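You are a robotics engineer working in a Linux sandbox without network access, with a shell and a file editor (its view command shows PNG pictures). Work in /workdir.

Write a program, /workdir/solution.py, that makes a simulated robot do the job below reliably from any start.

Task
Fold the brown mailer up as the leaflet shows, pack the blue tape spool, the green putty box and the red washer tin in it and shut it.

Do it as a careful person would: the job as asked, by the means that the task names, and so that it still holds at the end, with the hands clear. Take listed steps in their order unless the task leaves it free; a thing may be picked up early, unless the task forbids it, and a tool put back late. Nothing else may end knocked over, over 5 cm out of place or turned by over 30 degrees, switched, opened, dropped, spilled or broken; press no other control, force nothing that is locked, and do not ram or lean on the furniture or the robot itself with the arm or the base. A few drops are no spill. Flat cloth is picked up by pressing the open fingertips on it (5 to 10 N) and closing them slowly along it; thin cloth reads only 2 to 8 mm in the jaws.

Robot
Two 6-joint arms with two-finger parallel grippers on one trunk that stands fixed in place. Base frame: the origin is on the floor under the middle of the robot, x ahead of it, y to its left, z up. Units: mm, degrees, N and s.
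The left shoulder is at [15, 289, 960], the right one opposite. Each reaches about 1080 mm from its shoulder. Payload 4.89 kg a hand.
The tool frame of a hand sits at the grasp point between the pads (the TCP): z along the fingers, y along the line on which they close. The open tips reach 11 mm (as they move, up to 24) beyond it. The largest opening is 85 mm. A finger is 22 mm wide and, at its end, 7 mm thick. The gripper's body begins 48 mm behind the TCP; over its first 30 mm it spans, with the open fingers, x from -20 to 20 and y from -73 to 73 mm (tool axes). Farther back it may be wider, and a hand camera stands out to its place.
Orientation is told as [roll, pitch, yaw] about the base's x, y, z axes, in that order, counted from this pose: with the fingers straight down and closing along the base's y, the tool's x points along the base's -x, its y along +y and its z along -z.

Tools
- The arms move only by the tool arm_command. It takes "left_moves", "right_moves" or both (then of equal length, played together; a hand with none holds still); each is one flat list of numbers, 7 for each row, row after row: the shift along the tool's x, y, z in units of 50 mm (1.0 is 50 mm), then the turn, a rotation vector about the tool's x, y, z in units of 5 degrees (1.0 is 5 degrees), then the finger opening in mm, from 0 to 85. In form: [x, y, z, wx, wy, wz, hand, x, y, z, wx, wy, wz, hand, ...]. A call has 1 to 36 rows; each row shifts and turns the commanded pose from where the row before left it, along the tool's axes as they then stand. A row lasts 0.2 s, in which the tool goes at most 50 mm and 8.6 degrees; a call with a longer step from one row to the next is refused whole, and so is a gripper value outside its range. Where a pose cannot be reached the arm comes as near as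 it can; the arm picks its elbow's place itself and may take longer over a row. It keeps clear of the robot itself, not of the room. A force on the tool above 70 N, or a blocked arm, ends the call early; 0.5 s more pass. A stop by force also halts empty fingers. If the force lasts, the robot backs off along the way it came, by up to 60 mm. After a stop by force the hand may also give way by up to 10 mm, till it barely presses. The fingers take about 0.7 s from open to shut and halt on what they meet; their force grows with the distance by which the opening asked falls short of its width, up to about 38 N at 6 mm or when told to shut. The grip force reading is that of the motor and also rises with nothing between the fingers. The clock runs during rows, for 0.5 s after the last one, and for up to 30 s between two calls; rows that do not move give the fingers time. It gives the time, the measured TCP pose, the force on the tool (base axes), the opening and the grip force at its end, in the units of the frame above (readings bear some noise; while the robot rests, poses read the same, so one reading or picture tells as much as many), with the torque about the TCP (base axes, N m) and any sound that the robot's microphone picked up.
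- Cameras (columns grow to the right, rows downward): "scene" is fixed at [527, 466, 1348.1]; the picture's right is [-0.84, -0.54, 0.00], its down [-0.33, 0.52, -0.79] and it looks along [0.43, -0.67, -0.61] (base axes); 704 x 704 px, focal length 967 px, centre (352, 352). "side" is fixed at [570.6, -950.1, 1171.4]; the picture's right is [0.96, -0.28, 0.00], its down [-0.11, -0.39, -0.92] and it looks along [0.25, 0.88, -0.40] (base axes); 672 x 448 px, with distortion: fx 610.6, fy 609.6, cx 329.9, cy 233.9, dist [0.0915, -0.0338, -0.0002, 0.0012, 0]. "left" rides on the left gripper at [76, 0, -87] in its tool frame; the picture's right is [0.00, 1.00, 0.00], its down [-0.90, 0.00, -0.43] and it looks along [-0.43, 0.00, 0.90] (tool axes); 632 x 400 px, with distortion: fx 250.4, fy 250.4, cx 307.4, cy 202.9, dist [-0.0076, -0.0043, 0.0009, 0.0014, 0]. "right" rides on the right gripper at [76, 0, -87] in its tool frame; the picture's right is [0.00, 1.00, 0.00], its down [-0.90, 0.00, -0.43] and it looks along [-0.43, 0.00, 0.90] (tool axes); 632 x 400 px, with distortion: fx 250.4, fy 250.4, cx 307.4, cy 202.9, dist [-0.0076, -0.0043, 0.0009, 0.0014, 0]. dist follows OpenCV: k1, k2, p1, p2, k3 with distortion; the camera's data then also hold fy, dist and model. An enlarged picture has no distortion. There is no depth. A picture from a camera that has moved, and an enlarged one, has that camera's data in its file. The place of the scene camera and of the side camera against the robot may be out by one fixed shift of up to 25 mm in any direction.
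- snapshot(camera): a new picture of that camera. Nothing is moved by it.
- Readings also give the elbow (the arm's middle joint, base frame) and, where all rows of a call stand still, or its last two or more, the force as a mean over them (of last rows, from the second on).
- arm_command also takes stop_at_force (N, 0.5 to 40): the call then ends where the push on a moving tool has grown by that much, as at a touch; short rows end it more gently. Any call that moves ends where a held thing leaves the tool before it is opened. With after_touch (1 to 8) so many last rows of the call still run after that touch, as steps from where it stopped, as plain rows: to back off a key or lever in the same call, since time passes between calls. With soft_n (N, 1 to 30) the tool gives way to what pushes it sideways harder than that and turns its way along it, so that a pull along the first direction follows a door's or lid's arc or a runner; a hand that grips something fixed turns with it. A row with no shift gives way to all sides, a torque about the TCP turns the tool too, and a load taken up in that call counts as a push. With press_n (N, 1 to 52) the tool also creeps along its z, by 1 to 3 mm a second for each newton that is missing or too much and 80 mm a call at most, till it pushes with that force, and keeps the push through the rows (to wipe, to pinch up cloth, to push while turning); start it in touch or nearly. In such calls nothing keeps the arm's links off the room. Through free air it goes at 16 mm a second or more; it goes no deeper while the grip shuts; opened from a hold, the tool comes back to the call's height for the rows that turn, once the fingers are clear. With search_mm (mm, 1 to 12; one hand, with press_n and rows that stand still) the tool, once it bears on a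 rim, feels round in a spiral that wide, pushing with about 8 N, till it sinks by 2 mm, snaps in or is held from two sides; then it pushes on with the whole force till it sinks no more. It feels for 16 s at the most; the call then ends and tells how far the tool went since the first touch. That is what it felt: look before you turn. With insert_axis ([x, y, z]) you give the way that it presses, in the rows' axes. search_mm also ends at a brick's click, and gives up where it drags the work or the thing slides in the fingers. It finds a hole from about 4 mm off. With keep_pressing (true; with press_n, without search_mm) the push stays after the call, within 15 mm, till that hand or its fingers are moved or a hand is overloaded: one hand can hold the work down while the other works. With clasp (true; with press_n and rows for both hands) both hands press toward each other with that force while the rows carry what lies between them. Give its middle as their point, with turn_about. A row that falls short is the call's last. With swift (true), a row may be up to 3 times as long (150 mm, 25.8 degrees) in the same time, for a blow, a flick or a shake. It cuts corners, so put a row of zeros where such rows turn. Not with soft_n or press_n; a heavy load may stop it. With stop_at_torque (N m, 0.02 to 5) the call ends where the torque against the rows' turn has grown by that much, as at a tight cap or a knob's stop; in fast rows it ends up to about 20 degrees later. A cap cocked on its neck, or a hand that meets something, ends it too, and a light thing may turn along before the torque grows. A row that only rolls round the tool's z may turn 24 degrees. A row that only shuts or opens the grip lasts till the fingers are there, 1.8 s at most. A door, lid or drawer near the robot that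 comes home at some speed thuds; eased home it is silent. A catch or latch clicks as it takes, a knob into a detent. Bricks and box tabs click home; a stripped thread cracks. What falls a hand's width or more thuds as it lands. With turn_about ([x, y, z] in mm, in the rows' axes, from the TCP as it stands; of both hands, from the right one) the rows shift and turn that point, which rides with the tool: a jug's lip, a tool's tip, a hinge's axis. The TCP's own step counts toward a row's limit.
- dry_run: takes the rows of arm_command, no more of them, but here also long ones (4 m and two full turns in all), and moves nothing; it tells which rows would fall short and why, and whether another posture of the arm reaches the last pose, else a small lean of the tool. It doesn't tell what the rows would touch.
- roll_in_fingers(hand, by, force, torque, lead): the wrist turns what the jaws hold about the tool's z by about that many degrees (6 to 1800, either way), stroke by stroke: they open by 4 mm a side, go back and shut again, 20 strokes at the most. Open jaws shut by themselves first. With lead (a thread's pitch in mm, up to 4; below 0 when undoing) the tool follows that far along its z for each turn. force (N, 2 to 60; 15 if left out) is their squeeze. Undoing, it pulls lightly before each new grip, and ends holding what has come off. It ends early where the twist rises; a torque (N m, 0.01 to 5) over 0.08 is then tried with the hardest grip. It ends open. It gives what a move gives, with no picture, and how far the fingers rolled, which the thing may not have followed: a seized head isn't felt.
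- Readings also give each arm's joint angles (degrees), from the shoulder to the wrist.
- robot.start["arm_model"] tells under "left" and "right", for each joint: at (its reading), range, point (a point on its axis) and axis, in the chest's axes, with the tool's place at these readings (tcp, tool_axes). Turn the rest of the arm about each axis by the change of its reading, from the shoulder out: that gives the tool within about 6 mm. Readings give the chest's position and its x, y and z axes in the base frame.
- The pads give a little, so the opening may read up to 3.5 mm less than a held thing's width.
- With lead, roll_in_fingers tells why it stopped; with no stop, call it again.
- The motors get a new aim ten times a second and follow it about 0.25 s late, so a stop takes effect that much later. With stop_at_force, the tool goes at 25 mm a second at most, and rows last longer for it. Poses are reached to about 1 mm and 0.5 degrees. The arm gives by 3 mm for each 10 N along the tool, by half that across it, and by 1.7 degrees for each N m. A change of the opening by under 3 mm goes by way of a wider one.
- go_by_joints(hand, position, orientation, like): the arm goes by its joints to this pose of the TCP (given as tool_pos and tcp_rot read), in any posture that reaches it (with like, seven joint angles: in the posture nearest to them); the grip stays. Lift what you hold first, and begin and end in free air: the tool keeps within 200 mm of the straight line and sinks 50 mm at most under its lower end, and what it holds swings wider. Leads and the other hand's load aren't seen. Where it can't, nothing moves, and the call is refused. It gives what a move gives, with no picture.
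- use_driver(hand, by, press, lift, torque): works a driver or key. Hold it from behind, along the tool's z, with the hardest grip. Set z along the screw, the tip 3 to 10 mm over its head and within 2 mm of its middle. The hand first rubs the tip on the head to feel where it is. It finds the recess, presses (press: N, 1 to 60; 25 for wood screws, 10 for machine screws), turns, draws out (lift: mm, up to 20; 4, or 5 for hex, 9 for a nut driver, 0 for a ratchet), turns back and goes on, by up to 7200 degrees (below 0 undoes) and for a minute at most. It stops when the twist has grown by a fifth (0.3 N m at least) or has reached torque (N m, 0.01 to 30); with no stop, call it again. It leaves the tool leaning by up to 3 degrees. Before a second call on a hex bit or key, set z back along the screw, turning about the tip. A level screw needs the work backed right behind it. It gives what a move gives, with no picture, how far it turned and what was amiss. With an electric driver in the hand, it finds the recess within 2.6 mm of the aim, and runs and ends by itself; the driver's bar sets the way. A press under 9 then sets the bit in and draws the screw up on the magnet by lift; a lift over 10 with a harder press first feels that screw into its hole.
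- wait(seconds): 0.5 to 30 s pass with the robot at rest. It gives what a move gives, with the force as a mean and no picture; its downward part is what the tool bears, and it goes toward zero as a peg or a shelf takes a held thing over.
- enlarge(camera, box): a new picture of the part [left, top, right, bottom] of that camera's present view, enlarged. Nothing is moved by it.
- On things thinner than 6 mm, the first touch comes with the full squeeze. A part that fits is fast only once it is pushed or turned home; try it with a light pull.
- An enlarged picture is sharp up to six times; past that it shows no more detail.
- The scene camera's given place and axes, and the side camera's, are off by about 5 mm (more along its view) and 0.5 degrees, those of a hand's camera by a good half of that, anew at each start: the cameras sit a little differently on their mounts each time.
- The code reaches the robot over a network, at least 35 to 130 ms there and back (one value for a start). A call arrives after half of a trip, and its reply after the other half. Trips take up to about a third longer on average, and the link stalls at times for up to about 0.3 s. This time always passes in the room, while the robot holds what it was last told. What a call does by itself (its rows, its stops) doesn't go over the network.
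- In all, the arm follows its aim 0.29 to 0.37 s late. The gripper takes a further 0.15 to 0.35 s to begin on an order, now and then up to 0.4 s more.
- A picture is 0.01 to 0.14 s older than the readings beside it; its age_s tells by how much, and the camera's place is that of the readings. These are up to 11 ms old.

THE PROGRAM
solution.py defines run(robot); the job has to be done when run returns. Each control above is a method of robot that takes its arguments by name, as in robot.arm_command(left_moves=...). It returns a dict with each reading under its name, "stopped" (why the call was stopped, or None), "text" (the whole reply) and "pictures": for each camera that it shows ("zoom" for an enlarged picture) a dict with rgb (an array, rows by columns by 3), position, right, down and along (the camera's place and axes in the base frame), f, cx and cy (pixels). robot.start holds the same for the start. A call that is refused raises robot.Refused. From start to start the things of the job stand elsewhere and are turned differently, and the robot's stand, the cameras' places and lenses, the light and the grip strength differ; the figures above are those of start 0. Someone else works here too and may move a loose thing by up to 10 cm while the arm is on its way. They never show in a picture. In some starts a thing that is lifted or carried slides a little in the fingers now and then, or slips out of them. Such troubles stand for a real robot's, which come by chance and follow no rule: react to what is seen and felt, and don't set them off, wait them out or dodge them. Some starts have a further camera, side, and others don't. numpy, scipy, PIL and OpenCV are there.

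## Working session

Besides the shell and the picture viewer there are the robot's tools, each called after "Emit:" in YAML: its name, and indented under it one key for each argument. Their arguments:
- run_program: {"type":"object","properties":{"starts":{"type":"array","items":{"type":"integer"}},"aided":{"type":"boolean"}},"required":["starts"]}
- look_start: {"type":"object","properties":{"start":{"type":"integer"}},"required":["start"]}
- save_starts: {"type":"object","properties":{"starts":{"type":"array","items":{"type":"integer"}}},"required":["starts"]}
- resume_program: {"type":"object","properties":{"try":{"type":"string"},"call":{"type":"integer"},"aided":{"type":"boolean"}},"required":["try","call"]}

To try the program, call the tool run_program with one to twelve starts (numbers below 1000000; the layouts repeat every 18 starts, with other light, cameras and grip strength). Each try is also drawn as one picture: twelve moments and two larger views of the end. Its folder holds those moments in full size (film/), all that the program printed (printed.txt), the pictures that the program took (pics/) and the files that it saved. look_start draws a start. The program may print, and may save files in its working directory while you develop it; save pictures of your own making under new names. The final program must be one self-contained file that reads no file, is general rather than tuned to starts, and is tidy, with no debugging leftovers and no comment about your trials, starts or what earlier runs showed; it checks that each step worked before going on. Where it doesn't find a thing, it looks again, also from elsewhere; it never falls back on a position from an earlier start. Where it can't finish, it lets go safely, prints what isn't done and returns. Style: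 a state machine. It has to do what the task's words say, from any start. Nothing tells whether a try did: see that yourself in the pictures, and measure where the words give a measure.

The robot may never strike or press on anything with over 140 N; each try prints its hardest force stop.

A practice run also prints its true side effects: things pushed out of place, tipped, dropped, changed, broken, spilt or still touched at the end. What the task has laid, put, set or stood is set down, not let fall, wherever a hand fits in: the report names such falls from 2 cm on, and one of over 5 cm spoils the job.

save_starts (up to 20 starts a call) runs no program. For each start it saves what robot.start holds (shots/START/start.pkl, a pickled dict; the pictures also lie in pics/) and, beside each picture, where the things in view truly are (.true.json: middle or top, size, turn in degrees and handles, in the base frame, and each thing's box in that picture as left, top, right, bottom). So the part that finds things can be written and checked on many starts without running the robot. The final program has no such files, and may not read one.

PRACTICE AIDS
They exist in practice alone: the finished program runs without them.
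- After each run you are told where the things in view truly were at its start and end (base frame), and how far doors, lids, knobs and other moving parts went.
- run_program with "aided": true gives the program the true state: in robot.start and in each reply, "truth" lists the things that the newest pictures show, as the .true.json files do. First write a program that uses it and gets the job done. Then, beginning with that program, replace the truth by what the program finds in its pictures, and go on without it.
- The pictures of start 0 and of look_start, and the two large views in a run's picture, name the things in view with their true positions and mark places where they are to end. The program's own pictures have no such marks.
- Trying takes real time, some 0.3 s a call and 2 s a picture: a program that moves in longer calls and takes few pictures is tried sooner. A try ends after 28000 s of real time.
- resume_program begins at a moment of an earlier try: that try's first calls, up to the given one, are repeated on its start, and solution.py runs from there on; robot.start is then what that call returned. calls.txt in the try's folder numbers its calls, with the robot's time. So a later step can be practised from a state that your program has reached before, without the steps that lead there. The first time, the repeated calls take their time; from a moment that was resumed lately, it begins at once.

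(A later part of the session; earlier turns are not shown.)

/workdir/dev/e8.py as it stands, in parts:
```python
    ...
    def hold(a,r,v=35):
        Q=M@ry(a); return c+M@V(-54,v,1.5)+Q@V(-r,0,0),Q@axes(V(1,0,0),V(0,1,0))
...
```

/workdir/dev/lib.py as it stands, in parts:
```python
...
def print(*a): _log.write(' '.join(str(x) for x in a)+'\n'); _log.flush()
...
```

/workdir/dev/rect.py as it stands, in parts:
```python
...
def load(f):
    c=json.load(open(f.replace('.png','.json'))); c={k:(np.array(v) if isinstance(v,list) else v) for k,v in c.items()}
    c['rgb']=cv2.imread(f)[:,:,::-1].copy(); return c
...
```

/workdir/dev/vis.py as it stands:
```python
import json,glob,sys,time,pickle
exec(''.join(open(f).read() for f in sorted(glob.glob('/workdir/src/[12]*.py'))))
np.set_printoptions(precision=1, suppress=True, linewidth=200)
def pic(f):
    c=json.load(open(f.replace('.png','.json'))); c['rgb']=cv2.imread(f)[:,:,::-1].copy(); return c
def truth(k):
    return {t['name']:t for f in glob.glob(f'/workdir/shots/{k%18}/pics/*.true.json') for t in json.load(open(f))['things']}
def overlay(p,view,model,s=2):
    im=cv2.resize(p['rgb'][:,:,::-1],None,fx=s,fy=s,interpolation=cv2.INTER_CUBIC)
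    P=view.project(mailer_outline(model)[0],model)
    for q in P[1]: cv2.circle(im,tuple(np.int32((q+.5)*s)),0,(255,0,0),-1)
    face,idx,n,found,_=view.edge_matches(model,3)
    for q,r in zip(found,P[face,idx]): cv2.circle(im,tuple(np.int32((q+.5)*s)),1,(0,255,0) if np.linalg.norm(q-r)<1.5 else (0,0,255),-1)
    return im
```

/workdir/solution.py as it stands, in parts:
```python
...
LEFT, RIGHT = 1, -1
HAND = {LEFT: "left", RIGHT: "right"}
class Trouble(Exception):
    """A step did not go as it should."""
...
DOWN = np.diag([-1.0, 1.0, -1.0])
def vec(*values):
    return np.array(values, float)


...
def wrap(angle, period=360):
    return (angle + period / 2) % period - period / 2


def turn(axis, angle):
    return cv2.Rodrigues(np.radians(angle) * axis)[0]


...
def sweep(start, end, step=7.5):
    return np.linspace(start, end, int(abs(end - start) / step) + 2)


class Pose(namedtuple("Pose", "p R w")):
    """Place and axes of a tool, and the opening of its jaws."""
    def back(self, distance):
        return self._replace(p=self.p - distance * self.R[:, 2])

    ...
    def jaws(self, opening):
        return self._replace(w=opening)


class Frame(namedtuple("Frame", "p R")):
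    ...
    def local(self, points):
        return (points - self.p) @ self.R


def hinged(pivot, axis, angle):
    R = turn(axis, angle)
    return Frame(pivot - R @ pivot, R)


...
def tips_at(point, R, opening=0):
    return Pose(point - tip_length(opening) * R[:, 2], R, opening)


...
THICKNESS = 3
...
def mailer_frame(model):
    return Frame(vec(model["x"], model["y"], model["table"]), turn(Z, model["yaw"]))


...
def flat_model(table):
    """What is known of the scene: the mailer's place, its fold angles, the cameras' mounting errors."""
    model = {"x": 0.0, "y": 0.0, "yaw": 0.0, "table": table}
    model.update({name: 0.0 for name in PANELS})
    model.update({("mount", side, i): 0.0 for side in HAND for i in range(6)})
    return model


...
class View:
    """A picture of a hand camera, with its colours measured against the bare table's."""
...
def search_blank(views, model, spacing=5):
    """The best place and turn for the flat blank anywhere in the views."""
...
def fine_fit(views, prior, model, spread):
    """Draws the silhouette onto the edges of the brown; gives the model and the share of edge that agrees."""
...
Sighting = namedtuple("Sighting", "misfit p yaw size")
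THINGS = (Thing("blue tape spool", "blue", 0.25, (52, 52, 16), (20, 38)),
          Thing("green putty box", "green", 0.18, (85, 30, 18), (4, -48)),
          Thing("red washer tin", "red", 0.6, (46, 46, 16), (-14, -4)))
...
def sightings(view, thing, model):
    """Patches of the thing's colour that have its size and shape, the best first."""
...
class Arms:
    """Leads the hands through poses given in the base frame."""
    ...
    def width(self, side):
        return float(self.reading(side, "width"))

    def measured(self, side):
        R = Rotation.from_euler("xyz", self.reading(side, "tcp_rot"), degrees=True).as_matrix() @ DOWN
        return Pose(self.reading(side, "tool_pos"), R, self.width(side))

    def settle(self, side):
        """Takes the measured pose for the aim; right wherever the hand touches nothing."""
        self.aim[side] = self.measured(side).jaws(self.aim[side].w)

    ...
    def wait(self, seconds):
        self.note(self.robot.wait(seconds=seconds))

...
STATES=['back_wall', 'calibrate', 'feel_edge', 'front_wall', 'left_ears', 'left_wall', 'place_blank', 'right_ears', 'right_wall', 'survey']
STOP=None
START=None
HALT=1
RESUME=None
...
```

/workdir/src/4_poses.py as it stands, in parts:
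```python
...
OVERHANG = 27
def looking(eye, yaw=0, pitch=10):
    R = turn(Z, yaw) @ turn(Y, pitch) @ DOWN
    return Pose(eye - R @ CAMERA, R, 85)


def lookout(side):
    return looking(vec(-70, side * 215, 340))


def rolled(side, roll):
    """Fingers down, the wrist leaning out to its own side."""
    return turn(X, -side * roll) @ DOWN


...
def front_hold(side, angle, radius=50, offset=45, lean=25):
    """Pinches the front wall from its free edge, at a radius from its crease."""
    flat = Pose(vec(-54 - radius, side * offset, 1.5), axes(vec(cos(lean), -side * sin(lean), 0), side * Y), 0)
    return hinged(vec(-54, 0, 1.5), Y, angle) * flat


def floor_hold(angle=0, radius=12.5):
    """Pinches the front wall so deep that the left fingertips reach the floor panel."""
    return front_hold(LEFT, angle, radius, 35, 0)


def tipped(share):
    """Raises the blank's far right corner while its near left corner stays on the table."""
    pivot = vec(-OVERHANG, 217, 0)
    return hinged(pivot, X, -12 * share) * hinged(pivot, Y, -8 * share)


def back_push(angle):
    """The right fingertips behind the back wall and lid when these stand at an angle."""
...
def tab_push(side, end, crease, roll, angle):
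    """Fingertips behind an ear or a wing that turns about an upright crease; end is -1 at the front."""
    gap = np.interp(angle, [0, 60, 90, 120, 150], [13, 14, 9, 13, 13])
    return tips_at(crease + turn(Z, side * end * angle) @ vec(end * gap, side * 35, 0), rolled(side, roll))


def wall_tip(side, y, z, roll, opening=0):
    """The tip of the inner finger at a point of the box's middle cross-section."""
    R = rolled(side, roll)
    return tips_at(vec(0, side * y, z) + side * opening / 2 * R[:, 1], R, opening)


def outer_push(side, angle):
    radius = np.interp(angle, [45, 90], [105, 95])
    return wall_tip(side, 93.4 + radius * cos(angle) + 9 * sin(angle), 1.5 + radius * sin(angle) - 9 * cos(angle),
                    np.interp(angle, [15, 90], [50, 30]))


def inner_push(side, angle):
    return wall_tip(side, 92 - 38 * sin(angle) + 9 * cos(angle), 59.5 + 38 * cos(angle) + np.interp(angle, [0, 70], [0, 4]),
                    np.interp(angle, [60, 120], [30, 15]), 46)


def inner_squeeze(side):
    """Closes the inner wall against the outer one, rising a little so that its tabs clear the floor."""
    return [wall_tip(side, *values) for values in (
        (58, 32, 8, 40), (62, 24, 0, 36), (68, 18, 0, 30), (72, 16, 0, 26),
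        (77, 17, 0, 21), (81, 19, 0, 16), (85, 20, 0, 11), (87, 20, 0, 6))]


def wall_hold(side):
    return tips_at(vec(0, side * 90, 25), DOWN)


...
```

```bash
cd /workdir/src; ls
sed -i 's/np.interp(angle, \[-5, 45, 90, 130, 155, 180\], values)/np.interp(angle, [0, 45, 90, 130, 155, 180], values)/' 4_poses.py
cat > 5_job.py <<'E'
# ---------------------------------------------------------------- the job

ARM_BASE = {side: vec(60, side * 420, 0) for side in HAND}
USUAL_TABLE = 720
PLACE = {"x": 3, "y": 3, "yaw": 1.5}


class Job:
    """Each state method does one step, checks it and names the next state."""

    def __init__(self, robot):
        self.robot = robot
        self.arms = Arms(robot)
        self.model = flat_model(USUAL_TABLE)
        self.white = {}
        self.edge = None
        self.places = {}

    # ---- moving and looking

    @property
    def frame(self):
        return mailer_frame(self.model)

    def move(self, ways, **options):
        """Like Arms.move, with poses in the mailer's frame."""
        return self.arms.move({side: [self.frame * pose for pose in way] for side, way in ways.items()}, **options)

    def go(self, side, *poses, **options):
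        return self.move({side: poses}, **options)

    def view(self, side):
        picture = self.robot.snapshot(camera=HAND[side])["pictures"][HAND[side]]
        view = View(picture, side, self.model, self.white.get(side))
        self.white[side] = view.white
        return view

    def look_from(self, poses):
        """Takes a picture from each of the poses {side: pose}, given in the base frame."""
        self.arms.move({side: [pose] for side, pose in poses.items()}, exact=False)
        for side in poses:
            self.arms.settle(side)
        return [self.view(side) for side in poses]

    def refit(self, views, spread, least=0.4):
        model, agreement = fit_mailer(views, self.model, spread)
        if agreement >= least:
            self.model = model
        return agreement >= least

    def inspect(self, *sides, angles=()):
        """Finds the mailer anew from the lookouts, along with the fold angles that are in doubt."""
        spread = {**PLACE, **dict(angles)}
        views = self.look_from({side: self.frame * lookout(side) for side in sides})
        if self.refit(views, spread):
            return
        views += self.look_from({side: self.frame * lookout(side).shift(-50, side * 50, 30) for side in sides})
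        if not self.refit(views, {**spread, "x": 40, "y": 40, "yaw": 10}):
            raise Trouble("the mailer is not seen where it should be")

    def parked(self, side):
        return looking(vec(470, self.model["y"] + side * 420, self.model["table"] + 370))

    def pinch(self, side, pose, opening=30, distance=70):
        self.go(side, pose.back(distance).jaws(opening), pose.jaws(opening), pose, pose)
        if not 1 < self.arms.width(side) < 14:
            raise Trouble("the card is not between the fingers")

    def release(self, side, opening=30, distance=70):
        pose = self.arms.aim[side].jaws(opening)
        self.arms.move({side: [pose, pose, pose, pose.back(distance)]})

    def press(self, side, pose, force):
        """Lowers the fingertips until they bear on something near the pose; gives the pose of first touch."""
        self.arms.move({side: [pose.shift(z=60), pose.shift(z=12)]})
        if not self.arms.move({side: [pose.shift(z=-20)]}, step=3, touch=3):
            raise Trouble("the fingertips met nothing")
        touched = self.arms.measured(side)
        self.arms.move({side: [self.arms.aim[side].shift(z=-0.3 * force)]}, step=3)
        return touched

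    def let_go(self):
        for side in HAND:
            self.arms.settle(side)
            self.release(side, min(85, self.arms.width(side) + 20))

    # ---- finding the blank and bringing it to the table's edge

    def survey(self):
        views = []
        for x, y in ((700, 0), (640, -90), (760, 90)):
            height = self.model["table"] + 400
            views += self.look_from({LEFT: looking(vec(x - 20, y + 130, height), pitch=16),
                                     RIGHT: looking(vec(x + 20, y - 260, height), pitch=16)})
            self.model = search_blank(views, self.model)
            if self.refit(views, {"x": 8, "y": 8, "yaw": 3}, least=0.3):
                self.note_things(views)
                return "feel_edge" if self.edge is None else "place_blank"
        raise Trouble("the flat mailer is not to be seen")

    def note_things(self, views):
        for thing in THINGS:
            found = [sighting for view in views for sighting in sightings(view, thing, self.model)]
            if found:
                self.places[thing.name] = min(found, key=lambda sighting: sighting.misfit)

    def feel_edge(self):
        """Touches the table's front edge with a fingertip, beside the blank."""
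        for distance in (230, 330):
            start = tips_at(vec(self.model["x"] - distance, self.model["y"] + 300, self.model["table"] - 14), DOWN)
            self.arms.move({LEFT: [start.shift(z=150), start.shift(z=35)]})
            if not self.arms.move({LEFT: [start]}, step=4, touch=4):
                break
        else:
            raise Trouble("the table reaches too far toward the robot")
        if not self.arms.move({LEFT: [start.shift(x=distance)]}, step=2.5, touch=4):
            raise Trouble("the table's edge is not felt")
        self.edge = self.arms.measured(LEFT).p[0] + 11
        here = self.arms.aim[LEFT]
        self.arms.move({LEFT: [here.shift(x=-25), here.shift(x=-25, z=200)]})
        return "place_blank"

    def place_blank(self):
        """Slides the blank under two fingertips until its front wall hangs over the edge."""
        goal = vec(self.edge + OVERHANG, -205 + 0.55 * (self.edge - 515), 0)
        side = RIGHT if self.model["y"] < 0 else LEFT
        watch = looking(vec(goal[0] + 40, goal[1], self.model["table"] + 350))
        watch = watch.shift(y=-side * (290 + max(0, -side * (self.model["y"] - goal[1]))))
        spot = vec(35, 0, THICKNESS)
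        fingers = tips_at(spot, turn(Z, -wrap(self.model["yaw"]) / 2) @ DOWN, 85)
        self.look_from({-side: watch})
        self.arms.move({side: [self.frame * fingers.shift(z=150)]})
        touched = self.press(side, self.frame * fingers, 10)
        self.model["table"] = touched.p[2] - fingers.p[2]
        for _ in range(7):
            pressed = self.arms.aim[side]
            if not self.refit([self.view(-side)], {"x": 15, "y": 15, "yaw": 6}, least=0.3):
                self.arms.move({side: [pressed.shift(z=200)]})
                return "survey"
            shift = (goal - self.frame.p) * vec(1, 1, 0)
            yaw = wrap(self.model["yaw"])
            if abs(shift[0]) < 4 and abs(shift[1]) < 8 and abs(yaw) < 1.5:
                self.arms.move({side: [pressed.shift(z=200)]})
                return "calibrate"
            under = self.frame.local(pressed.p) * vec(1, 1, 0)
            there = pressed._replace(p=goal + under + pressed.p[2] * Z)
            self.arms.move({side: [there, there._replace(R=turn(Z, -yaw) @ there.R)]}, step=8)
            self.model.update(x=goal[0] - 0.1 * shift[0], y=goal[1] - 0.1 * shift[1], yaw=0.1 * yaw)
        raise Trouble("the blank does not follow the fingertips")

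    def calibrate(self):
        """Sees the blank from several sides, which shows how the cameras sit on the hands."""
        views = []
        for side in HAND:
            self.arms.move({-side: [self.parked(-side)]}, exact=False)
            for yaw, height in ((-55, 320), (0, 250), (55, 320), (0, 350)):
                views += self.look_from({side: self.frame * looking(vec(10, side * 80, height), yaw)})
        self.note_things(views)
        mounts = {("mount", side, i): 3 if i < 3 else 0.3 for side in HAND for i in range(6)}
        model, _ = fit_mailer(views, self.model, {"x": 8, "y": 8, "yaw": 3})
        self.model, agreement = fine_fit(views, model, model, {"x": 8, "y": 8, "yaw": 3, **mounts})
        if agreement < 0.5:
            return "survey"
        self.move({side: [lookout(side)] for side in HAND})
        if abs(self.model["x"] - self.edge - OVERHANG) > 9 or abs(wrap(self.model["yaw"])) > 4:
            return "place_blank"
        return "back_wall"

    # ---- folding

    def back_wall(self):
        """The left hand holds the floor; the right pushes the back wall far over, so that it stays upright."""
        way_in = [floor_hold(90, 140), floor_hold(45, 140), floor_hold(0, 110)]
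        self.go(LEFT, *[pose.jaws(30) for pose in way_in + [floor_hold(0, 30)]])
        self.go(LEFT, floor_hold().jaws(30), touch=4)
        self.pinch(LEFT, floor_hold(), distance=0)
        self.move({LEFT: [tipped(1) * floor_hold()]}, step=10)
        self.go(RIGHT, *[tipped(1) * pose for pose in (
            back_push(45).shift(y=-170), back_push(-8).shift(y=-90), back_push(-8))])
        angles = sweep(-8, 168, 5)
        tilts = [tipped(np.interp(angle, [30, 90], [1, 0])) for angle in angles]
        self.move({LEFT: [tilt * floor_hold() for tilt in tilts],
                   RIGHT: [tilt * back_push(angle) for tilt, angle in zip(tilts, angles)]})
        self.arms.wait(10)
        self.go(RIGHT, *map(back_push, sweep(168, 70, 10)), back_push(70).shift(y=-140))
        self.model["back"] = 88
        self.release(LEFT, distance=0)
        self.go(LEFT, *[pose.jaws(30) for pose in way_in[::-1]])
        self.inspect(LEFT, RIGHT, angles={"back": 8, "lid": 4, "flap": 3})
        if not 78 < self.model["back"] < 100:
            raise Trouble("the back wall does not stand")
        return "front_wall"

    def front_wall(self):
        """The left hand raises the front wall, slides the mailer back from the edge and keeps hold."""
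        self.go(LEFT, *[front_hold(LEFT, angle, 140).jaws(24) for angle in (90, 45)])
        self.pinch(LEFT, front_hold(LEFT, 0), 24, 80)
        self.go(LEFT, *[front_hold(LEFT, angle) for angle in (*sweep(0, 105), *sweep(105, 91))])
        self.model.update(x=max(690, self.edge + 80), y=-165, yaw=0, front=91)
        self.go(LEFT, front_hold(LEFT, 91), step=10)
        self.inspect(RIGHT, angles={"back": 3, "lid": 2})
        return "right_ears"

    def fold_tab(self, side, end, crease, roll, farthest, seconds):
        def push(angle):
            return tab_push(side, end, crease, roll, angle)

        behind = push(0).shift(x=end * 22)
        self.go(side, behind.back(120), behind, *map(push, sweep(0, farthest)), push(farthest), push(farthest))
        self.arms.wait(seconds)
        self.go(side, *map(push, sweep(farthest, 60, 15)), push(60).back(80))

    def fold_ears(self, side):
        self.fold_tab(side, -1, vec(-54, side * 90, 20), 25, 152, 5)
        self.fold_tab(side, 1, vec(54, side * 90, 15), 45, 156, 5)
        ears = [("front ear", side), ("back ear", side)]
        self.model.update(dict.fromkeys(ears, 88))
        self.inspect(side, angles={"back": 3, "lid": 2, **dict.fromkeys(ears, 12)})
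        if min(self.model[ear] for ear in ears) < 65:
            raise Trouble("an ear still sticks out")

    def right_ears(self):
        self.fold_ears(RIGHT)
        return "left_ears"

    def left_ears(self):
        self.pinch(RIGHT, front_hold(RIGHT, 90.5), 24, 80)
        self.release(LEFT, 24)
        self.inspect(LEFT, angles={"back": 3, "lid": 2})
        self.fold_ears(LEFT)
        return "left_wall"

    def roll_wall(self, side, hold):
        """Raises a side wall, rolls its inner half over the ears and presses the tabs home."""
        self.go(side, wall_tip(side, 250, 100, 50), wall_tip(side, 250, 16, 50))
        self.go(-side, *[hinged(-side * 93.4 * Y, X, side * angle) * hold for angle in (3, 6, 9, 11)])
        self.go(side, wall_tip(side, 195, 16, 50))
        self.move({-side: [hold], side: [wall_tip(side, 197, 20, 50)]}, step=8)
        self.go(side, *[outer_push(side, angle) for angle in sweep(15, 90)])
        self.go(side, *[inner_push(side, angle) for angle in (0, 0, 0, *sweep(0, 120))])
        clicks = self.arms.clicks
        for pose in inner_squeeze(side):
            self.go(side, pose, step=5)
        self.arms.wait(1)
        self.go(side, *[wall_tip(side, 75, z, 0, 30) for z in (18, 18, 75)], *[wall_tip(side, 88, 75, 0)] * 2)
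        self.go(side, wall_tip(side, 88, 53, 0), step=5)
        self.go(side, wall_tip(side, 88, 80, 0))
        self.model.update({(name, side): 90 for name in ("outer", "rim", "inner", "front ear", "back ear")})
        self.inspect(side, angles={"back": 2, "lid": 2})
        if self.arms.clicks == clicks:
            raise Trouble("the side wall's tabs did not click")

    def left_wall(self):
        R = turn(Z, -10) @ rolled(LEFT, 55)
        self.go(LEFT, *[tips_at(vec(x, y, 110), R) for x, y in ((20, 190), (110, 190), (110, 80))])
        self.go(LEFT, tips_at(vec(52, 80, 110), R), tips_at(vec(80, 80, 110), R), step=6)
        self.go(LEFT, tips_at(vec(90, 190, 110), R))
        self.roll_wall(LEFT, front_hold(RIGHT, 90.5))
        return "right_wall"

    def right_wall(self):
        self.pinch(LEFT, wall_hold(LEFT), 30, 80)
        self.release(RIGHT, 24)
        self.inspect(RIGHT, angles={"back": 2, "lid": 2, "front": 3})
        self.roll_wall(RIGHT, wall_hold(LEFT))
        self.release(LEFT, 30, 90)
        self.inspect(LEFT, RIGHT, angles={"back": 2, "lid": 2, "front": 3})
        return "done"


def run(robot):
    job = Job(robot)
    state, visits = "survey", Counter()
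    while state != "done":
        visits[state] += 1
        state = getattr(job, state)()
E
cat > ../dev/harness.py <<'E'


# ================= development harness
import pickle, base64, traceback, time
_log = open('log.txt', 'a')
def log(*a): _log.write(' '.join(str(x) for x in a) + '\n'); _log.flush()
np.set_printoptions(precision=1, suppress=True, linewidth=200)
def short(k): return k if isinstance(k, str) else ('l' if k[1] > 0 else 'r') + ''.join(w[0] for w in k[0].split())
class Proxy:
    def __init__(s, r, n): s.r = r; s.start = r.start; s.n = n; s.T = {}; s.t = 0; s.take(r.start)
    def take(s, o):
        s.t = o.get('t', s.t)
        if 'truth' in o: s.now = {t['name'].replace('brown mailer ', ''): t for t in o['truth']}; s.T.update(s.now)
    def __getattr__(s, name):
        def call(**kw):
            o = getattr(s.r, name)(**kw); s.n += 1; s.take(o)
            if name in ('arm_command', 'wait'):
                extra = [l for l in o['text'].split('\n') if 'heard' in l or 'short by' in l] + ([o['stopped'][:70]] if o['stopped'] else [])
                hs = [h for h in HAND.values() if h + '_moves' in kw] or list(HAND.values())
                log('  .', s.n, *[f"{h[0]}{np.int32(np.round(o[h + '_tool_pos'])).tolist()} F{np.int32(np.round(o[h + '_ft_force'])).tolist()} w{o[h + '_width']}".replace(', ', ',') for h in hs], s.brief(), *(['!'] + extra if extra else []))
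            return o
        return call
    def brief(s):
        if 'brown mailer' not in s.T: return ''
        m = s.T['brown mailer']
        return 'T %d,%d,%d y%d t%d ' % (*m['centre'], wrap(m['yaw'] + 90), m['tilt']) + ' '.join(''.join(w[0] for w in n.split()) + '%.0f' % t['now'] for n, t in sorted(s.T.items()) if abs(t.get('now', 0)) >= 3 and not ('wall' in n and n[0] in 'lr' and abs(t['now'] - 90) < 2))
_fit = fit_mailer
def fit_mailer(views, model, spread):
    m, q = _fit(views, model, spread); R = JOB.robot; e = ''
    if 'brown mailer' in R.T:
        t = R.T['brown mailer']; e = 'err ' + str(vec(m['x'] - t['centre'][0], m['y'] - t['centre'][1], wrap(m['yaw'] - t['yaw'] - 90)))
    log(' fit', R.n, ''.join(HAND[v.side][0] for v in views), 'q%.2f' % q, ' '.join('%s=%.1f' % (short(k), m[k]) for k in spread), e)
    pickle.dump((model, spread, m, JOB.white, len(views), R.T), open('fit_%03d.pkl' % R.n, 'wb'))
    return m, q
def wrap_state(name):
    f = getattr(Job, name)
    def g(self):
        R = self.robot
        log('==', name, 'call', R.n, 't', R.t, R.brief())
        d = {k: v for k, v in self.__dict__.items() if k not in ('robot', 'arms')}
        d['places'] = {k: tuple(v) for k, v in d['places'].items()}
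        pickle.dump((name, R.n, d, {k: tuple(v) for k, v in self.arms.aim.items()}, self.arms.clicks), open('state_%03d.pkl' % R.n, 'wb'))
        if name == STOP: raise SystemExit
        try: return f(self)
        except Trouble as e:
            log('TROUBLE', name, e)
            if HALT: raise SystemExit
            raise
    setattr(Job, name, g)
for _n in STATES: 
    if hasattr(Job, _n): wrap_state(_n)
_init = Job.__init__; _run = run
def _job_init(self, robot):
    global JOB
    _init(self, robot); JOB = self
    if RESUME:
        name, n, d, aim, clicks = RESUME; self.__dict__.update(d); self.arms.aim = {k: Pose(*v) for k, v in aim.items()}; self.arms.clicks = clicks
        self.places = {k: Sighting(*v) for k, v in d['places'].items()}
        self.survey = lambda: (self.__dict__.pop('survey'), START or name)[1]
Job.__init__ = _job_init
def run(robot):
    try: _run(Proxy(robot, RESUME[1] if RESUME else 0))
    except SystemExit: pass
    except Exception: log(traceback.format_exc())
    log('== end', JOB.robot.n, JOB.robot.t, JOB.robot.brief(), 'edge', JOB.edge, 'table', JOB.model['table'], 'mounts', vec(*(JOB.model['mount', s, i] for s in HAND for i in range(6))))
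E
cat > ../dev/build.py <<'E'
"""build.py [final] [stop=STATE] [resume=runs/x/state_NNN.pkl] [start=STATE] [halt=0] [extra=file]"""
import sys,glob,base64,re
a=dict(x.split('=') if '=' in x else (x,1) for x in sys.argv[1:])
src=''.join(open(f).read() for f in sorted(glob.glob('/workdir/src/*.py')))
if 'final' not in a:
    states=sorted(set(re.findall(r'def (\w+)\(self\):',src))&set(re.findall(r'"(\w+)"',src)))
    states=[s for s in states if s not in('frame','width')]
    r='pickle.loads(base64.b64decode(%r))'%base64.b64encode(open(glob.glob(a['resume'])[0],'rb').read()) if 'resume' in a else 'None'
    if 'extra' in a: src+='\n'+open(a['extra']).read()
    src+='\nimport pickle, base64\nSTATES=%r\nSTOP=%r\nSTART=%r\nHALT=%s\nRESUME=%s\n'%(states,a.get('stop'),a.get('start'),a.get('halt','1'),r)+open('/workdir/dev/harness.py').read()
compile(src,'solution.py','exec'); open('/workdir/solution.py','w').write(src)
E
cd /workdir; python3 dev/build.py; grep -n "^STATES" solution.py; python3 -c "import solution"; rm -f log.txt; grep -n -i -E "stop|force" runs/030*/log.txt runs/022*/log.txt 2>/dev/null | cut -c1-300 | head -5
```

```text
1_geometry.py
2_vision.py
3_arms.py
4_poses.py
869:STATES=['back_wall', 'calibrate', 'feel_edge', 'front_wall', 'left_ears', 'left_wall', 'place_blank', 'right_ears', 'right_wall', 'survey']
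```

Emit:
run_program:
  starts: [0]
  aided: true

```text
start 0: the program ran to its end; ended at 311 s after 132 calls; force stops 0; side effects: none; picture: runs/035_start0/film.png
truly, at the start (base frame, mm): brown mailer middle [720.0, -198.0, 721.0], turned -85.0 degrees; blue tape spool middle [920.0, 23.0, 728.0], turned -78.0 degrees; brown mailer inside top [724.0, -198.0, 723.0], turned -85.0 degrees; green putty box middle [873.0, -464.0, 729.0], turned 18.0 degrees; red washer tin middle [1035.0, 33.0, 728.0], turned 89.0 degrees; brown mailer right front ear middle [648.0, -319.0, 721.0], turned to -0.0 degrees (shut 90.0, open 0.0); brown mailer right inner wall middle [736.0, -384.0, 721.0], turned to 0.0 degrees (shut 90.0, open 0.0); brown mailer right wall top middle [733.0, -353.0, 721.0], turned to 0.0 degrees (shut 90.0, open 0.0); brown mailer right outer wall middle [731.0, -320.0, 721.0], turned to -0.0 degrees (shut 90.0, open 0.0); brown mailer left inner wall middle [704.0, -13.0, 721.0], turned to 0.0 degrees (shut 90.0, open 0.0); brown mailer front wall middle [638.0, -206.0, 721.0], turned to -0.0 degrees (shut 90.0, open 0.0); brown mailer left front ear middle [629.0, -92.0, 721.0], turned to -0.0 degrees (shut 90.0, open 0.0); brown mailer left wall top middle [707.0, -44.0, 721.0], turned to 0.0 degrees (shut 90.0, open 0.0); brown mailer left outer wall middle [709.0, -76.0, 721.0], turned to -0.0 degrees (shut 90.0, open 0.0); brown mailer right back ear middle [811.0, -305.0, 721.0], turned to 0.0 degrees (shut 90.0, open 0.0); yellow screen middle [787.0, 305.0, 741.0], turned -90.0 degrees
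truly, at the end (base frame, mm): brown mailer middle [701.0, -166.0, 721.0], turned -90.0 degrees; blue tape spool middle [920.0, 23.0, 728.0], turned -78.0 degrees; brown mailer inside top [705.0, -166.0, 723.0], turned -90.0 degrees; green putty box middle [873.0, -464.0, 729.0], turned 18.0 degrees; red washer tin middle [1035.0, 33.0, 728.0], turned 89.0 degrees; brown mailer right lid wing middle [759.0, -270.0, 832.0], turned to 1.2 degrees (shut 90.0, open 0.0); brown mailer left lid wing middle [760.0, -63.0, 832.0], turned to 0.4 degrees (shut 90.0, open 0.0); brown mailer right wall top middle [701.0, -256.0, 779.0], turned to 93.8 degrees (shut 90.0, open 0.0); brown mailer left wall top middle [701.0, -76.0, 780.0], turned to 88.9 degrees (shut 90.0, open 0.0); brown mailer tuck flap middle [763.0, -166.0, 910.0], turned to -0.0 degrees (shut 90.0, open 0.0); brown mailer right outer wall middle [701.0, -260.0, 751.0], turned to 89.5 degrees (shut 90.0, open 0.0); brown mailer left outer wall middle [702.0, -73.0, 751.0], turned to 89.5 degrees (shut 90.0, open 0.0); brown mailer right front ear middle [668.0, -256.0, 751.0], turned to 89.4 degrees (shut 90.0, open 0.0); brown mailer left front ear middle [669.0, -76.0, 751.0], turned to 89.4 degrees (shut 90.0, open 0.0); brown mailer right inner wall middle [701.0, -253.0, 751.0], turned to 85.5 degrees (shut 90.0, open 0.0); brown mailer left inner wall middle [701.0, -80.0, 751.0], turned to 90.5 degrees (shut 90.0, open 0.0)
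truly, parts that move: brown mailer right front ear turns from 90 (shut) to 0 (open) degrees: -0 at the start, -0 to 152.7 on the way, 89.4 at the end; brown mailer right inner wall turns from 90 (shut) to 0 (open) degrees: 0 at the start, 0 to 99.5 on the way, 85.5 at the end; brown mailer right wall top turns from 90 (shut) to 0 (open) degrees: 0 at the start, 0 to 98.7 on the way, 93.8 at the end; brown mailer right outer wall turns from 90 (shut) to 0 (open) degrees: -0 at the start, -0 to 90.4 on the way, 89.5 at the end; brown mailer left inner wall turns from 90 (shut) to 0 (open) degrees: 0 at the start, 0 to 109.5 on the way, 90.5 at the end; brown mailer front wall turns from 90 (shut) to 0 (open) degrees: -0 at the start, -0.8 to 88.4 on the way, 85.5 at the end; brown mailer left front ear turns from 90 (shut) to 0 (open) degrees: -0 at the start, -0 to 153.3 on the way, 89.4 at the end; brown mailer left wall top turns from 90 (shut) to 0 (open) degrees: 0 at the start, 0 to 99.4 on the way, 88.9 at the end
```

```bash
cd /workdir; grep -E "^(==| fit|TROUBLE|Trace)|!" runs/035_start0/log.txt | cut -c1-250
```

```text
== survey call 0 t 0.0 T 720,-198,721 y5 t0 
 fit 3 lr q0.51 x=722.2 y=-199.0 yaw=5.1 err [ 2.2 -1.   0.1]
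== feel_edge call 3 t 2.8 T 720,-198,721 y5 t0 
  . 7 l[609,99,730] F[-1,0,0] w0.2 T 720,-198,721 y5 t0  ! stopped in row 14 (left hand): the force on the tool changed by as muc
== place_blank call 8 t 24.3 T 720,-198,721 y5 t0 
  . 13 r[758,-196,734] F[0,0,0] w85.2 T 720,-198,721 y5 t0  ! stopped in row 6 (right hand): the force on the tool changed by as muc
 fit 15 l q0.58 x=719.3 y=-203.4 yaw=4.9 err [-0.7 -5.4 -0.1]
 fit 17 l q0.66 x=667.7 y=-172.3 yaw=2.0 err [-0.3 -4.3 -0. ]
 fit 19 l q0.69 x=653.5 y=-157.4 yaw=0.4 err [-0.5 -4.4 -0.6]
 fit 21 l q0.71 x=649.1 y=-151.6 yaw=0.1 err [-0.9 -4.6  0.1]
== calibrate call 22 t 42.8 T 649,-147,722 y0 t0 
 fit 40 llllrrrr q0.56 x=650.5 y=-148.8 yaw=0.3 err [ 1.5 -1.8  0.3]
== back_wall call 41 t 73.0 T 649,-147,722 y0 t0 
 fit 55 lr q0.66 x=649.5 y=-150.5 yaw=-0.2 back=88.3 lid=2.9 flap=-0.8 err [-0.5 -1.5 -0.2]
== front_wall call 55 t 123.4 T 650,-149,721 y0 t0 bw90 lbe-23 rbe-17
 fit 61 r q0.52 x=701.7 y=-163.8 yaw=-0.2 back=82.1 lid=1.2 err [ 0.7 -0.8 -0.2]
== right_ears call 61 t 140.1 T 701,-163,724 y0 t2 bw83 fw88 lbe-23 rbe-17
 fit 69 r q0.64 x=702.3 y=-162.6 yaw=-0.3 back=81.8 lid=1.8 rfe=88.0 rbe=88.1 err [ 1.3 -0.6 -0.3]
== left_ears call 69 t 174.8 T 701,-162,724 y0 t2 bw84 fw88 lbe-23 rbe88 rfe89
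 fit 73 l q0.66 x=702.3 y=-164.2 yaw=-0.2 back=81.1 lid=2.0 err [ 0.3 -2.2 -0.2]
 fit 81 l q0.70 x=702.6 y=-164.3 yaw=-0.4 back=80.1 lid=2.2 lfe=88.0 lbe=88.1 err [ 0.6 -2.3 -0.4]
== left_wall call 81 t 219.2 T 702,-162,724 y0 t3 bw84 fw88 lbe88 lfe90 rbe88 rfe89
  . 101 l[702,-77,805] F[-7,-2,16] w0.0 T 702,-162,724 y0 t1 bw87 fw88 lbe90 lfe90 rbe88 rfe89 ! heard: click, click
 fit 104 l q0.61 x=701.5 y=-163.5 yaw=-0.4 back=80.5 lid=2.3 err [ 0.5 -1.5 -0.4]
== right_wall call 104 t 261.9 T 701,-162,724 y0 t3 bw87 fw87 lbe89 lfe89 rbe88 rfe89
 fit 108 r q0.69 x=701.6 y=-164.7 yaw=-0.3 back=82.8 lid=3.8 front=90.6 err [ 0.6  0.3 -0.3]
  . 121 r[701,-254,764] F[0,-2,-1] w11.6 T 701,-165,724 y0 t2 bw87 fw86 lbe90 lfe90 rbe90 rfe89 riw99 rwt80 ! heard: click, click
 fit 128 r q0.67 x=701.8 y=-165.9 yaw=-0.3 back=82.8 lid=3.8 err [ 0.8  0.1 -0.3]
 fit 132 lr q0.76 x=698.9 y=-167.1 yaw=-0.4 back=83.8 lid=4.9 front=88.6 err [-2.1 -1.1 -0.4]
== end 132 311.1 T 701,-166,721 y0 t0 bw87 fw86 lbe89 lfe89 rbe89 rfe89 riw86 rwt94 edge 620.0 table 720.7727359362374 mounts [ 2.2  0.7  2.4  0.1  0.  -0.2 -1.5 -0.4  0.2  0.1  0.2  0.1]
```

View /workdir/runs/035_start0/film.png

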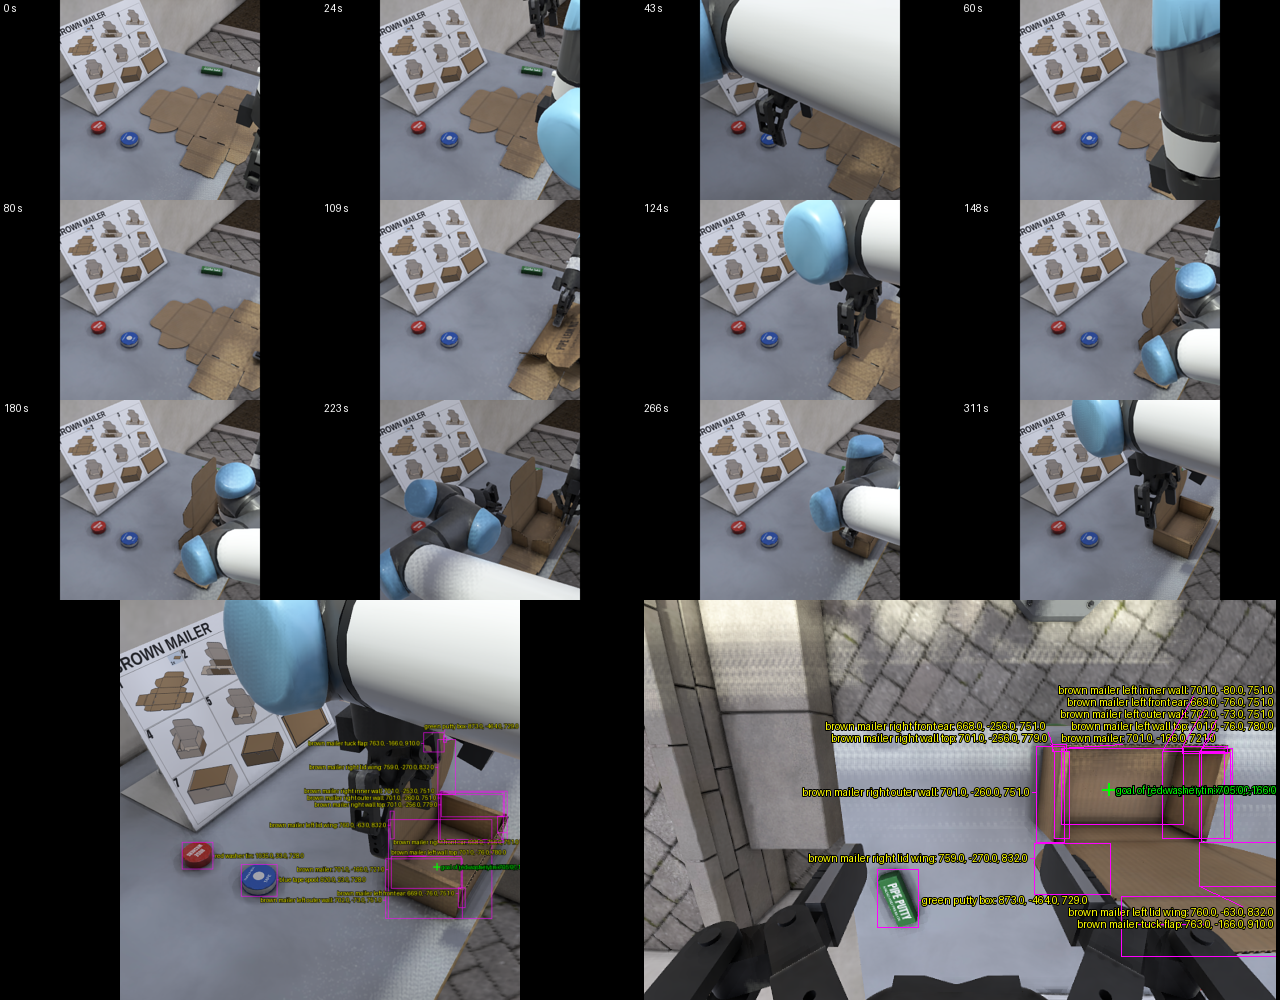

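```bash
cd /workdir; grep -E "^  \. (1[3-9]|4[2-9]|5[0-9]|9[0-9]|10[0-3]|11[5-9]|12[0-5]) " runs/035_start0/log.txt | cut -c1-150; ls runs/035_start0 runs/035_start0/pics | grep -v json | xargs
```

```text
  . 13 r[758,-196,734] F[0,0,0] w85.2 T 720,-198,721 y5 t0  ! stopped in row 6 (right hand): the force on the tool changed by as muc
  . 14 r[758,-196,734] F[-1,-1,7] w85.2 T 720,-198,721 y5 t0 
  . 16 r[686,-144,733] F[1,-2,7] w85.4 T 668,-168,721 y2 t0 
  . 18 r[668,-119,734] F[0,-1,7] w85.4 T 654,-153,721 y1 t0 
  . 42 l[565,-111,722] F[0,0,0] w30.2 T 649,-147,722 y0 t0 
  . 43 l[582,-111,722] F[0,0,-1] w30.2 T 649,-147,722 y0 t0 
  . 44 l[582,-111,722] F[1,0,0] w2.6 T 649,-147,722 y0 t0 
  . 45 l[582,-110,755] F[0,0,0] w2.6 T 649,-143,771 y0 t14 
  . 46 r[802,-254,787] F[0,1,1] w0.1 T 649,-142,771 y0 t14 
  . 47 l[581,-112,722] F[-5,4,-3] w2.6 r[669,-199,767] F[8,-10,21] w0.1 T 648,-148,721 y0 t0 bw150 rbe-33
  . 48 l[581,-112,722] F[-4,6,-2] w2.6 r[668,-198,766] F[9,-8,30] w0.1 T 648,-148,721 y0 t0 bw151 rbe-34
  . 49 l[581,-112,722] F[-5,5,-2] w2.6 r[668,-198,766] F[8,-7,32] w0.1 T 648,-148,721 y0 t0 bw151 rbe-34
  . 50 r[756,-392,811] F[0,0,0] w0.1 T 650,-149,722 y0 t0 bw90 lbe-23 rbe-17
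  . 51 l[583,-113,722] F[-1,0,0] w30.0 T 650,-149,721 y0 t0 bw90 lbe-23 rbe-17
  . 52 l[595,-114,863] F[0,0,0] w30.0 T 650,-149,721 y0 t0 bw90 lbe-23 rbe-17
  . 53 l[638,67,961] F[-1,0,0] w85.2 r[640,-362,960] F[0,0,0] w85.5 T 650,-149,721 y0 t0 bw90 lbe-23 rbe-17
  . 56 l[497,-105,821] F[1,0,1] w23.6 T 650,-149,721 y0 t0 bw90 lbe-23 rbe-17
  . 57 l[549,-105,722] F[1,-1,0] w2.7 T 650,-149,722 y0 t1 bw89 lbe-23 rbe-17
  . 58 l[599,-105,774] F[-1,0,1] w2.7 T 653,-149,723 y0 t2 bw83 fw88 lbe-23 rbe-17
  . 59 l[648,-118,774] F[-1,0,1] w2.7 T 701,-163,724 y0 t2 bw83 fw88 lbe-23 rbe-17
  . 90 l[704,-81,781] F[0,-1,2] w46.2 T 701,-163,724 y0 t3 bw88 fw88 lbe90 lfe90 liw15 lwt99 rbe88 rfe89
  . 91 l[703,-83,771] F[0,-2,1] w40.2 T 701,-162,724 y0 t3 bw88 fw88 lbe90 lfe90 liw35 lwt99 rbe88 rfe89
  . 92 l[703,-84,768] F[0,-1,2] w36.7 T 701,-162,724 y0 t3 bw88 fw88 lbe90 lfe90 liw45 lwt99 rbe88 rfe89
  . 93 l[704,-82,762] F[0,-1,2] w30.0 T 701,-162,724 y0 t3 bw88 fw88 lbe90 lfe90 liw55 lwt99 rbe88 rfe89
  . 94 l[703,-80,760] F[0,-3,0] w26.5 T 701,-161,724 y0 t3 bw88 fw88 lbe90 lfe90 liw60 lwt98 rbe88 rfe89
  . 95 l[704,-77,762] F[0,-3,1] w22.7 T 701,-161,724 y0 t3 bw88 fw87 lbe89 lfe89 liw73 rbe88 rfe89
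  . 96 l[704,-75,763] F[1,0,-1] w15.4 T 701,-162,724 y0 t3 bw88 fw88 lbe89 lfe89 liw100 lwt73 rbe88 rfe89
  . 97 l[704,-74,764] F[0,3,-2] w10.6 T 701,-163,724 y0 t3 bw88 fw87 lbe90 lfe90 liw110 lwt69 rbe88 rfe89
  . 98 l[704,-74,764] F[1,4,0] w9.5 T 701,-164,724 y0 t3 bw87 fw88 lbe90 lfe90 liw109 lwt71 rbe88 rfe89
  . 99 l[704,-74,764] F[-1,4,0] w9.5 r[647,-211,773] F[0,-4,0] w2.7 T 701,-164,724 y0 t3 bw87 fw88 lbe90 lfe90 liw109 lwt71 rbe88 rfe89
  . 100 l[704,-76,820] F[0,0,0] w0.0 T 701,-162,724 y0 t3 bw87 fw87 lbe90 lfe90 liw101 lwt78 rbe88 rfe89
  . 101 l[702,-77,805] F[-7,-2,16] w0.0 T 702,-162,724 y0 t1 bw87 fw88 lbe90 lfe90 rbe88 rfe89 ! heard: click, click
  . 102 l[704,-75,825] F[1,0,1] w0.0 T 701,-162,724 y0 t3 bw87 fw87 lbe89 lfe89 rbe88 rfe89
  . 103 l[693,53,961] F[0,-1,1] w84.9 T 701,-162,724 y0 t3 bw87 fw87 lbe89 lfe89 rbe88 rfe89
  . 115 r[701,-244,772] F[1,1,2] w40.3 T 701,-166,724 y0 t2 bw87 fw86 lbe90 lfe90 rbe90 rfe90 riw33 rwt98
  . 116 r[701,-243,767] F[-1,2,1] w36.6 T 702,-166,724 y0 t2 bw87 fw86 lbe89 lfe89 rbe90 rfe90 riw44 rwt98
  . 117 r[701,-246,763] F[0,0,1] w30.2 T 702,-166,724 y0 t2 bw87 fw86 lbe90 lfe90 rbe90 rfe90 riw55 rwt98
  . 118 r[701,-248,760] F[-1,0,1] w26.6 T 702,-166,724 y0 t2 bw87 fw86 lbe90 lfe90 rbe90 rfe90 riw61 rwt98
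  . 119 r[701,-250,761] F[0,1,1] w21.4 T 702,-166,724 y0 t2 bw87 fw86 lbe90 lfe90 rbe89 rfe89 riw78 rwt87
  . 120 r[702,-252,763] F[0,-1,0] w17.5 T 702,-166,724 y0 t2 bw87 fw86 lbe90 lfe90 rbe90 rfe89 riw100 rwt80
  . 121 r[701,-254,764] F[0,-2,-1] w11.6 T 701,-165,724 y0 t2 bw87 fw86 lbe90 lfe90 rbe90 rfe89 riw99 rwt80 ! heard: click, click
  . 122 r[701,-254,764] F[-1,-5,0] w9.5 T 701,-164,724 y0 t3 bw87 fw86 lbe90 lfe90 rbe90 rfe90 riw99 rwt81
  . 123 l[702,-74,771] F[0,5,2] w9.6 r[701,-254,764] F[1,-5,0] w9.5 T 701,-164,724 y0 t3 bw87 fw86 lbe90 lfe90 rbe90 rfe90 riw99 rwt81
  . 124 r[700,-250,819] F[0,0,1] w0.1 T 701,-166,724 y0 t2 bw87 fw86 lbe90 lfe90 rbe89 rfe89 riw98 rwt81
  . 125 r[701,-250,804] F[-6,1,17] w0.1 T 702,-166,723 y0 t1 bw87 fw86 lbe89 lfe89 rbe89 rfe89 riw86 rwt95
runs/035_start0: calls.txt film film.png fit_003.pkl fit_015.pkl fit_017.pkl fit_019.pkl fit_021.pkl fit_040.pkl fit_055.pkl fit_061.pkl fit_069.pkl fit_073.pkl fit_081.pkl fit_104.pkl fit_108.pkl fit_128.pkl fit_132.pkl log.txt pics printed.txt solution.py state_000.pkl state_003.pkl state_008.pkl state_022.pkl state_041.pkl state_055.pkl state_061.pkl state_069.pkl state_081.pkl state_104.pkl runs/035_start0/pics: 000_left.png 000_right.png 000_scene.png 000_side.png 002_left.png 003_right.png 013_left.png 019_left.png 022_left.png 024_left.png 026_left.png 032_left.png 034_left.png 036_left.png 039_left.png 043_right.png 045_right.png 047_right.png 050_right.png 071_left.png 072_right.png 080_right.png 091_right.png 096_left.png 106_left.png 132_left.png 137_right.png 159_right.png 162_left.png 163_right.png
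```

```bash
cd /workdir/dev; cat >> vis.py <<'E'
def fitcase(d,n):
    model,spread,m,white,k,T=pickle.load(open(f'{d}/fit_{n:03d}.pkl','rb'))
    fs=[f for f in sorted(glob.glob(d+'/pics/*.png')) if int(f.split('/')[-1][:3])<=n and f.endswith(('left.png','right.png'))][-k:]
    ps=[pic(f) for f in fs]; vs=[View(p,s,model,white[s]) for p,f in zip(ps,fs) for s in [LEFT if 'left' in f.split('/')[-1] else RIGHT]]
    return ps,vs,model,spread,m,T
def sheet(ims,cols,out='/workdir/m.png'):
    while len(ims)%cols: ims.append(ims[0]*0)
    cv2.imwrite(out,np.vstack([np.hstack(ims[i:i+cols]) for i in range(0,len(ims),cols)]))
E
cat > t13.py <<'E'
from vis import *
ps,vs,model,spread,m,T=fitcase('../runs/035_start0',40)
mounts = {("mount", side, i): 3 if i < 3 else 0.3 for side in HAND for i in range(6)}
for it in range(3):
    m,q=fine_fit(vs,{**m,**{k:0 for k in mounts}},m,{**spread,**mounts}); print(q,vec(*(m[k] for k in {**spread,**mounts})))
for v in vs:
    a,q=fine_fit([v],m,m,spread); print(v.side,'%.2f'%q,vec(a['x'],a['y'],a['yaw']))
sheet([cv2.resize(overlay(p,v,m),None,fx=.6,fy=.6,interpolation=cv2.INTER_AREA) for p,v in zip(ps[:4],vs)],2)
E
python3 t13.py
```

```text
0.4757389849414389 [ 649.2 -147.9    0.1    2.3    0.3    2.6    0.1   -0.1   -0.1    0.     0.     0.     0.     0.     0. ]
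0.47576601671309193 [ 649.2 -147.9    0.1    2.3    0.3    2.6    0.1   -0.1   -0.1    0.     0.     0.     0.     0.     0. ]
0.4746518105849582 [ 649.2 -147.9    0.1    2.3    0.3    2.6    0.1   -0.1   -0.1    0.     0.     0.     0.     0.     0. ]
1 0.02 [ 648.7 -147.9    0.1]
1 0.08 [ 657.5 -148.1   -1.1]
1 0.70 [ 653.5 -153.9    0.4]
1 0.73 [ 649.1 -148.     0.1]
1 0.59 [ 649.3 -147.9    0.1]
1 0.72 [ 649.2 -147.9    0.2]
1 0.80 [ 649.4 -147.9    0.2]
1 0.62 [ 649.  -147.5    0.1]
```

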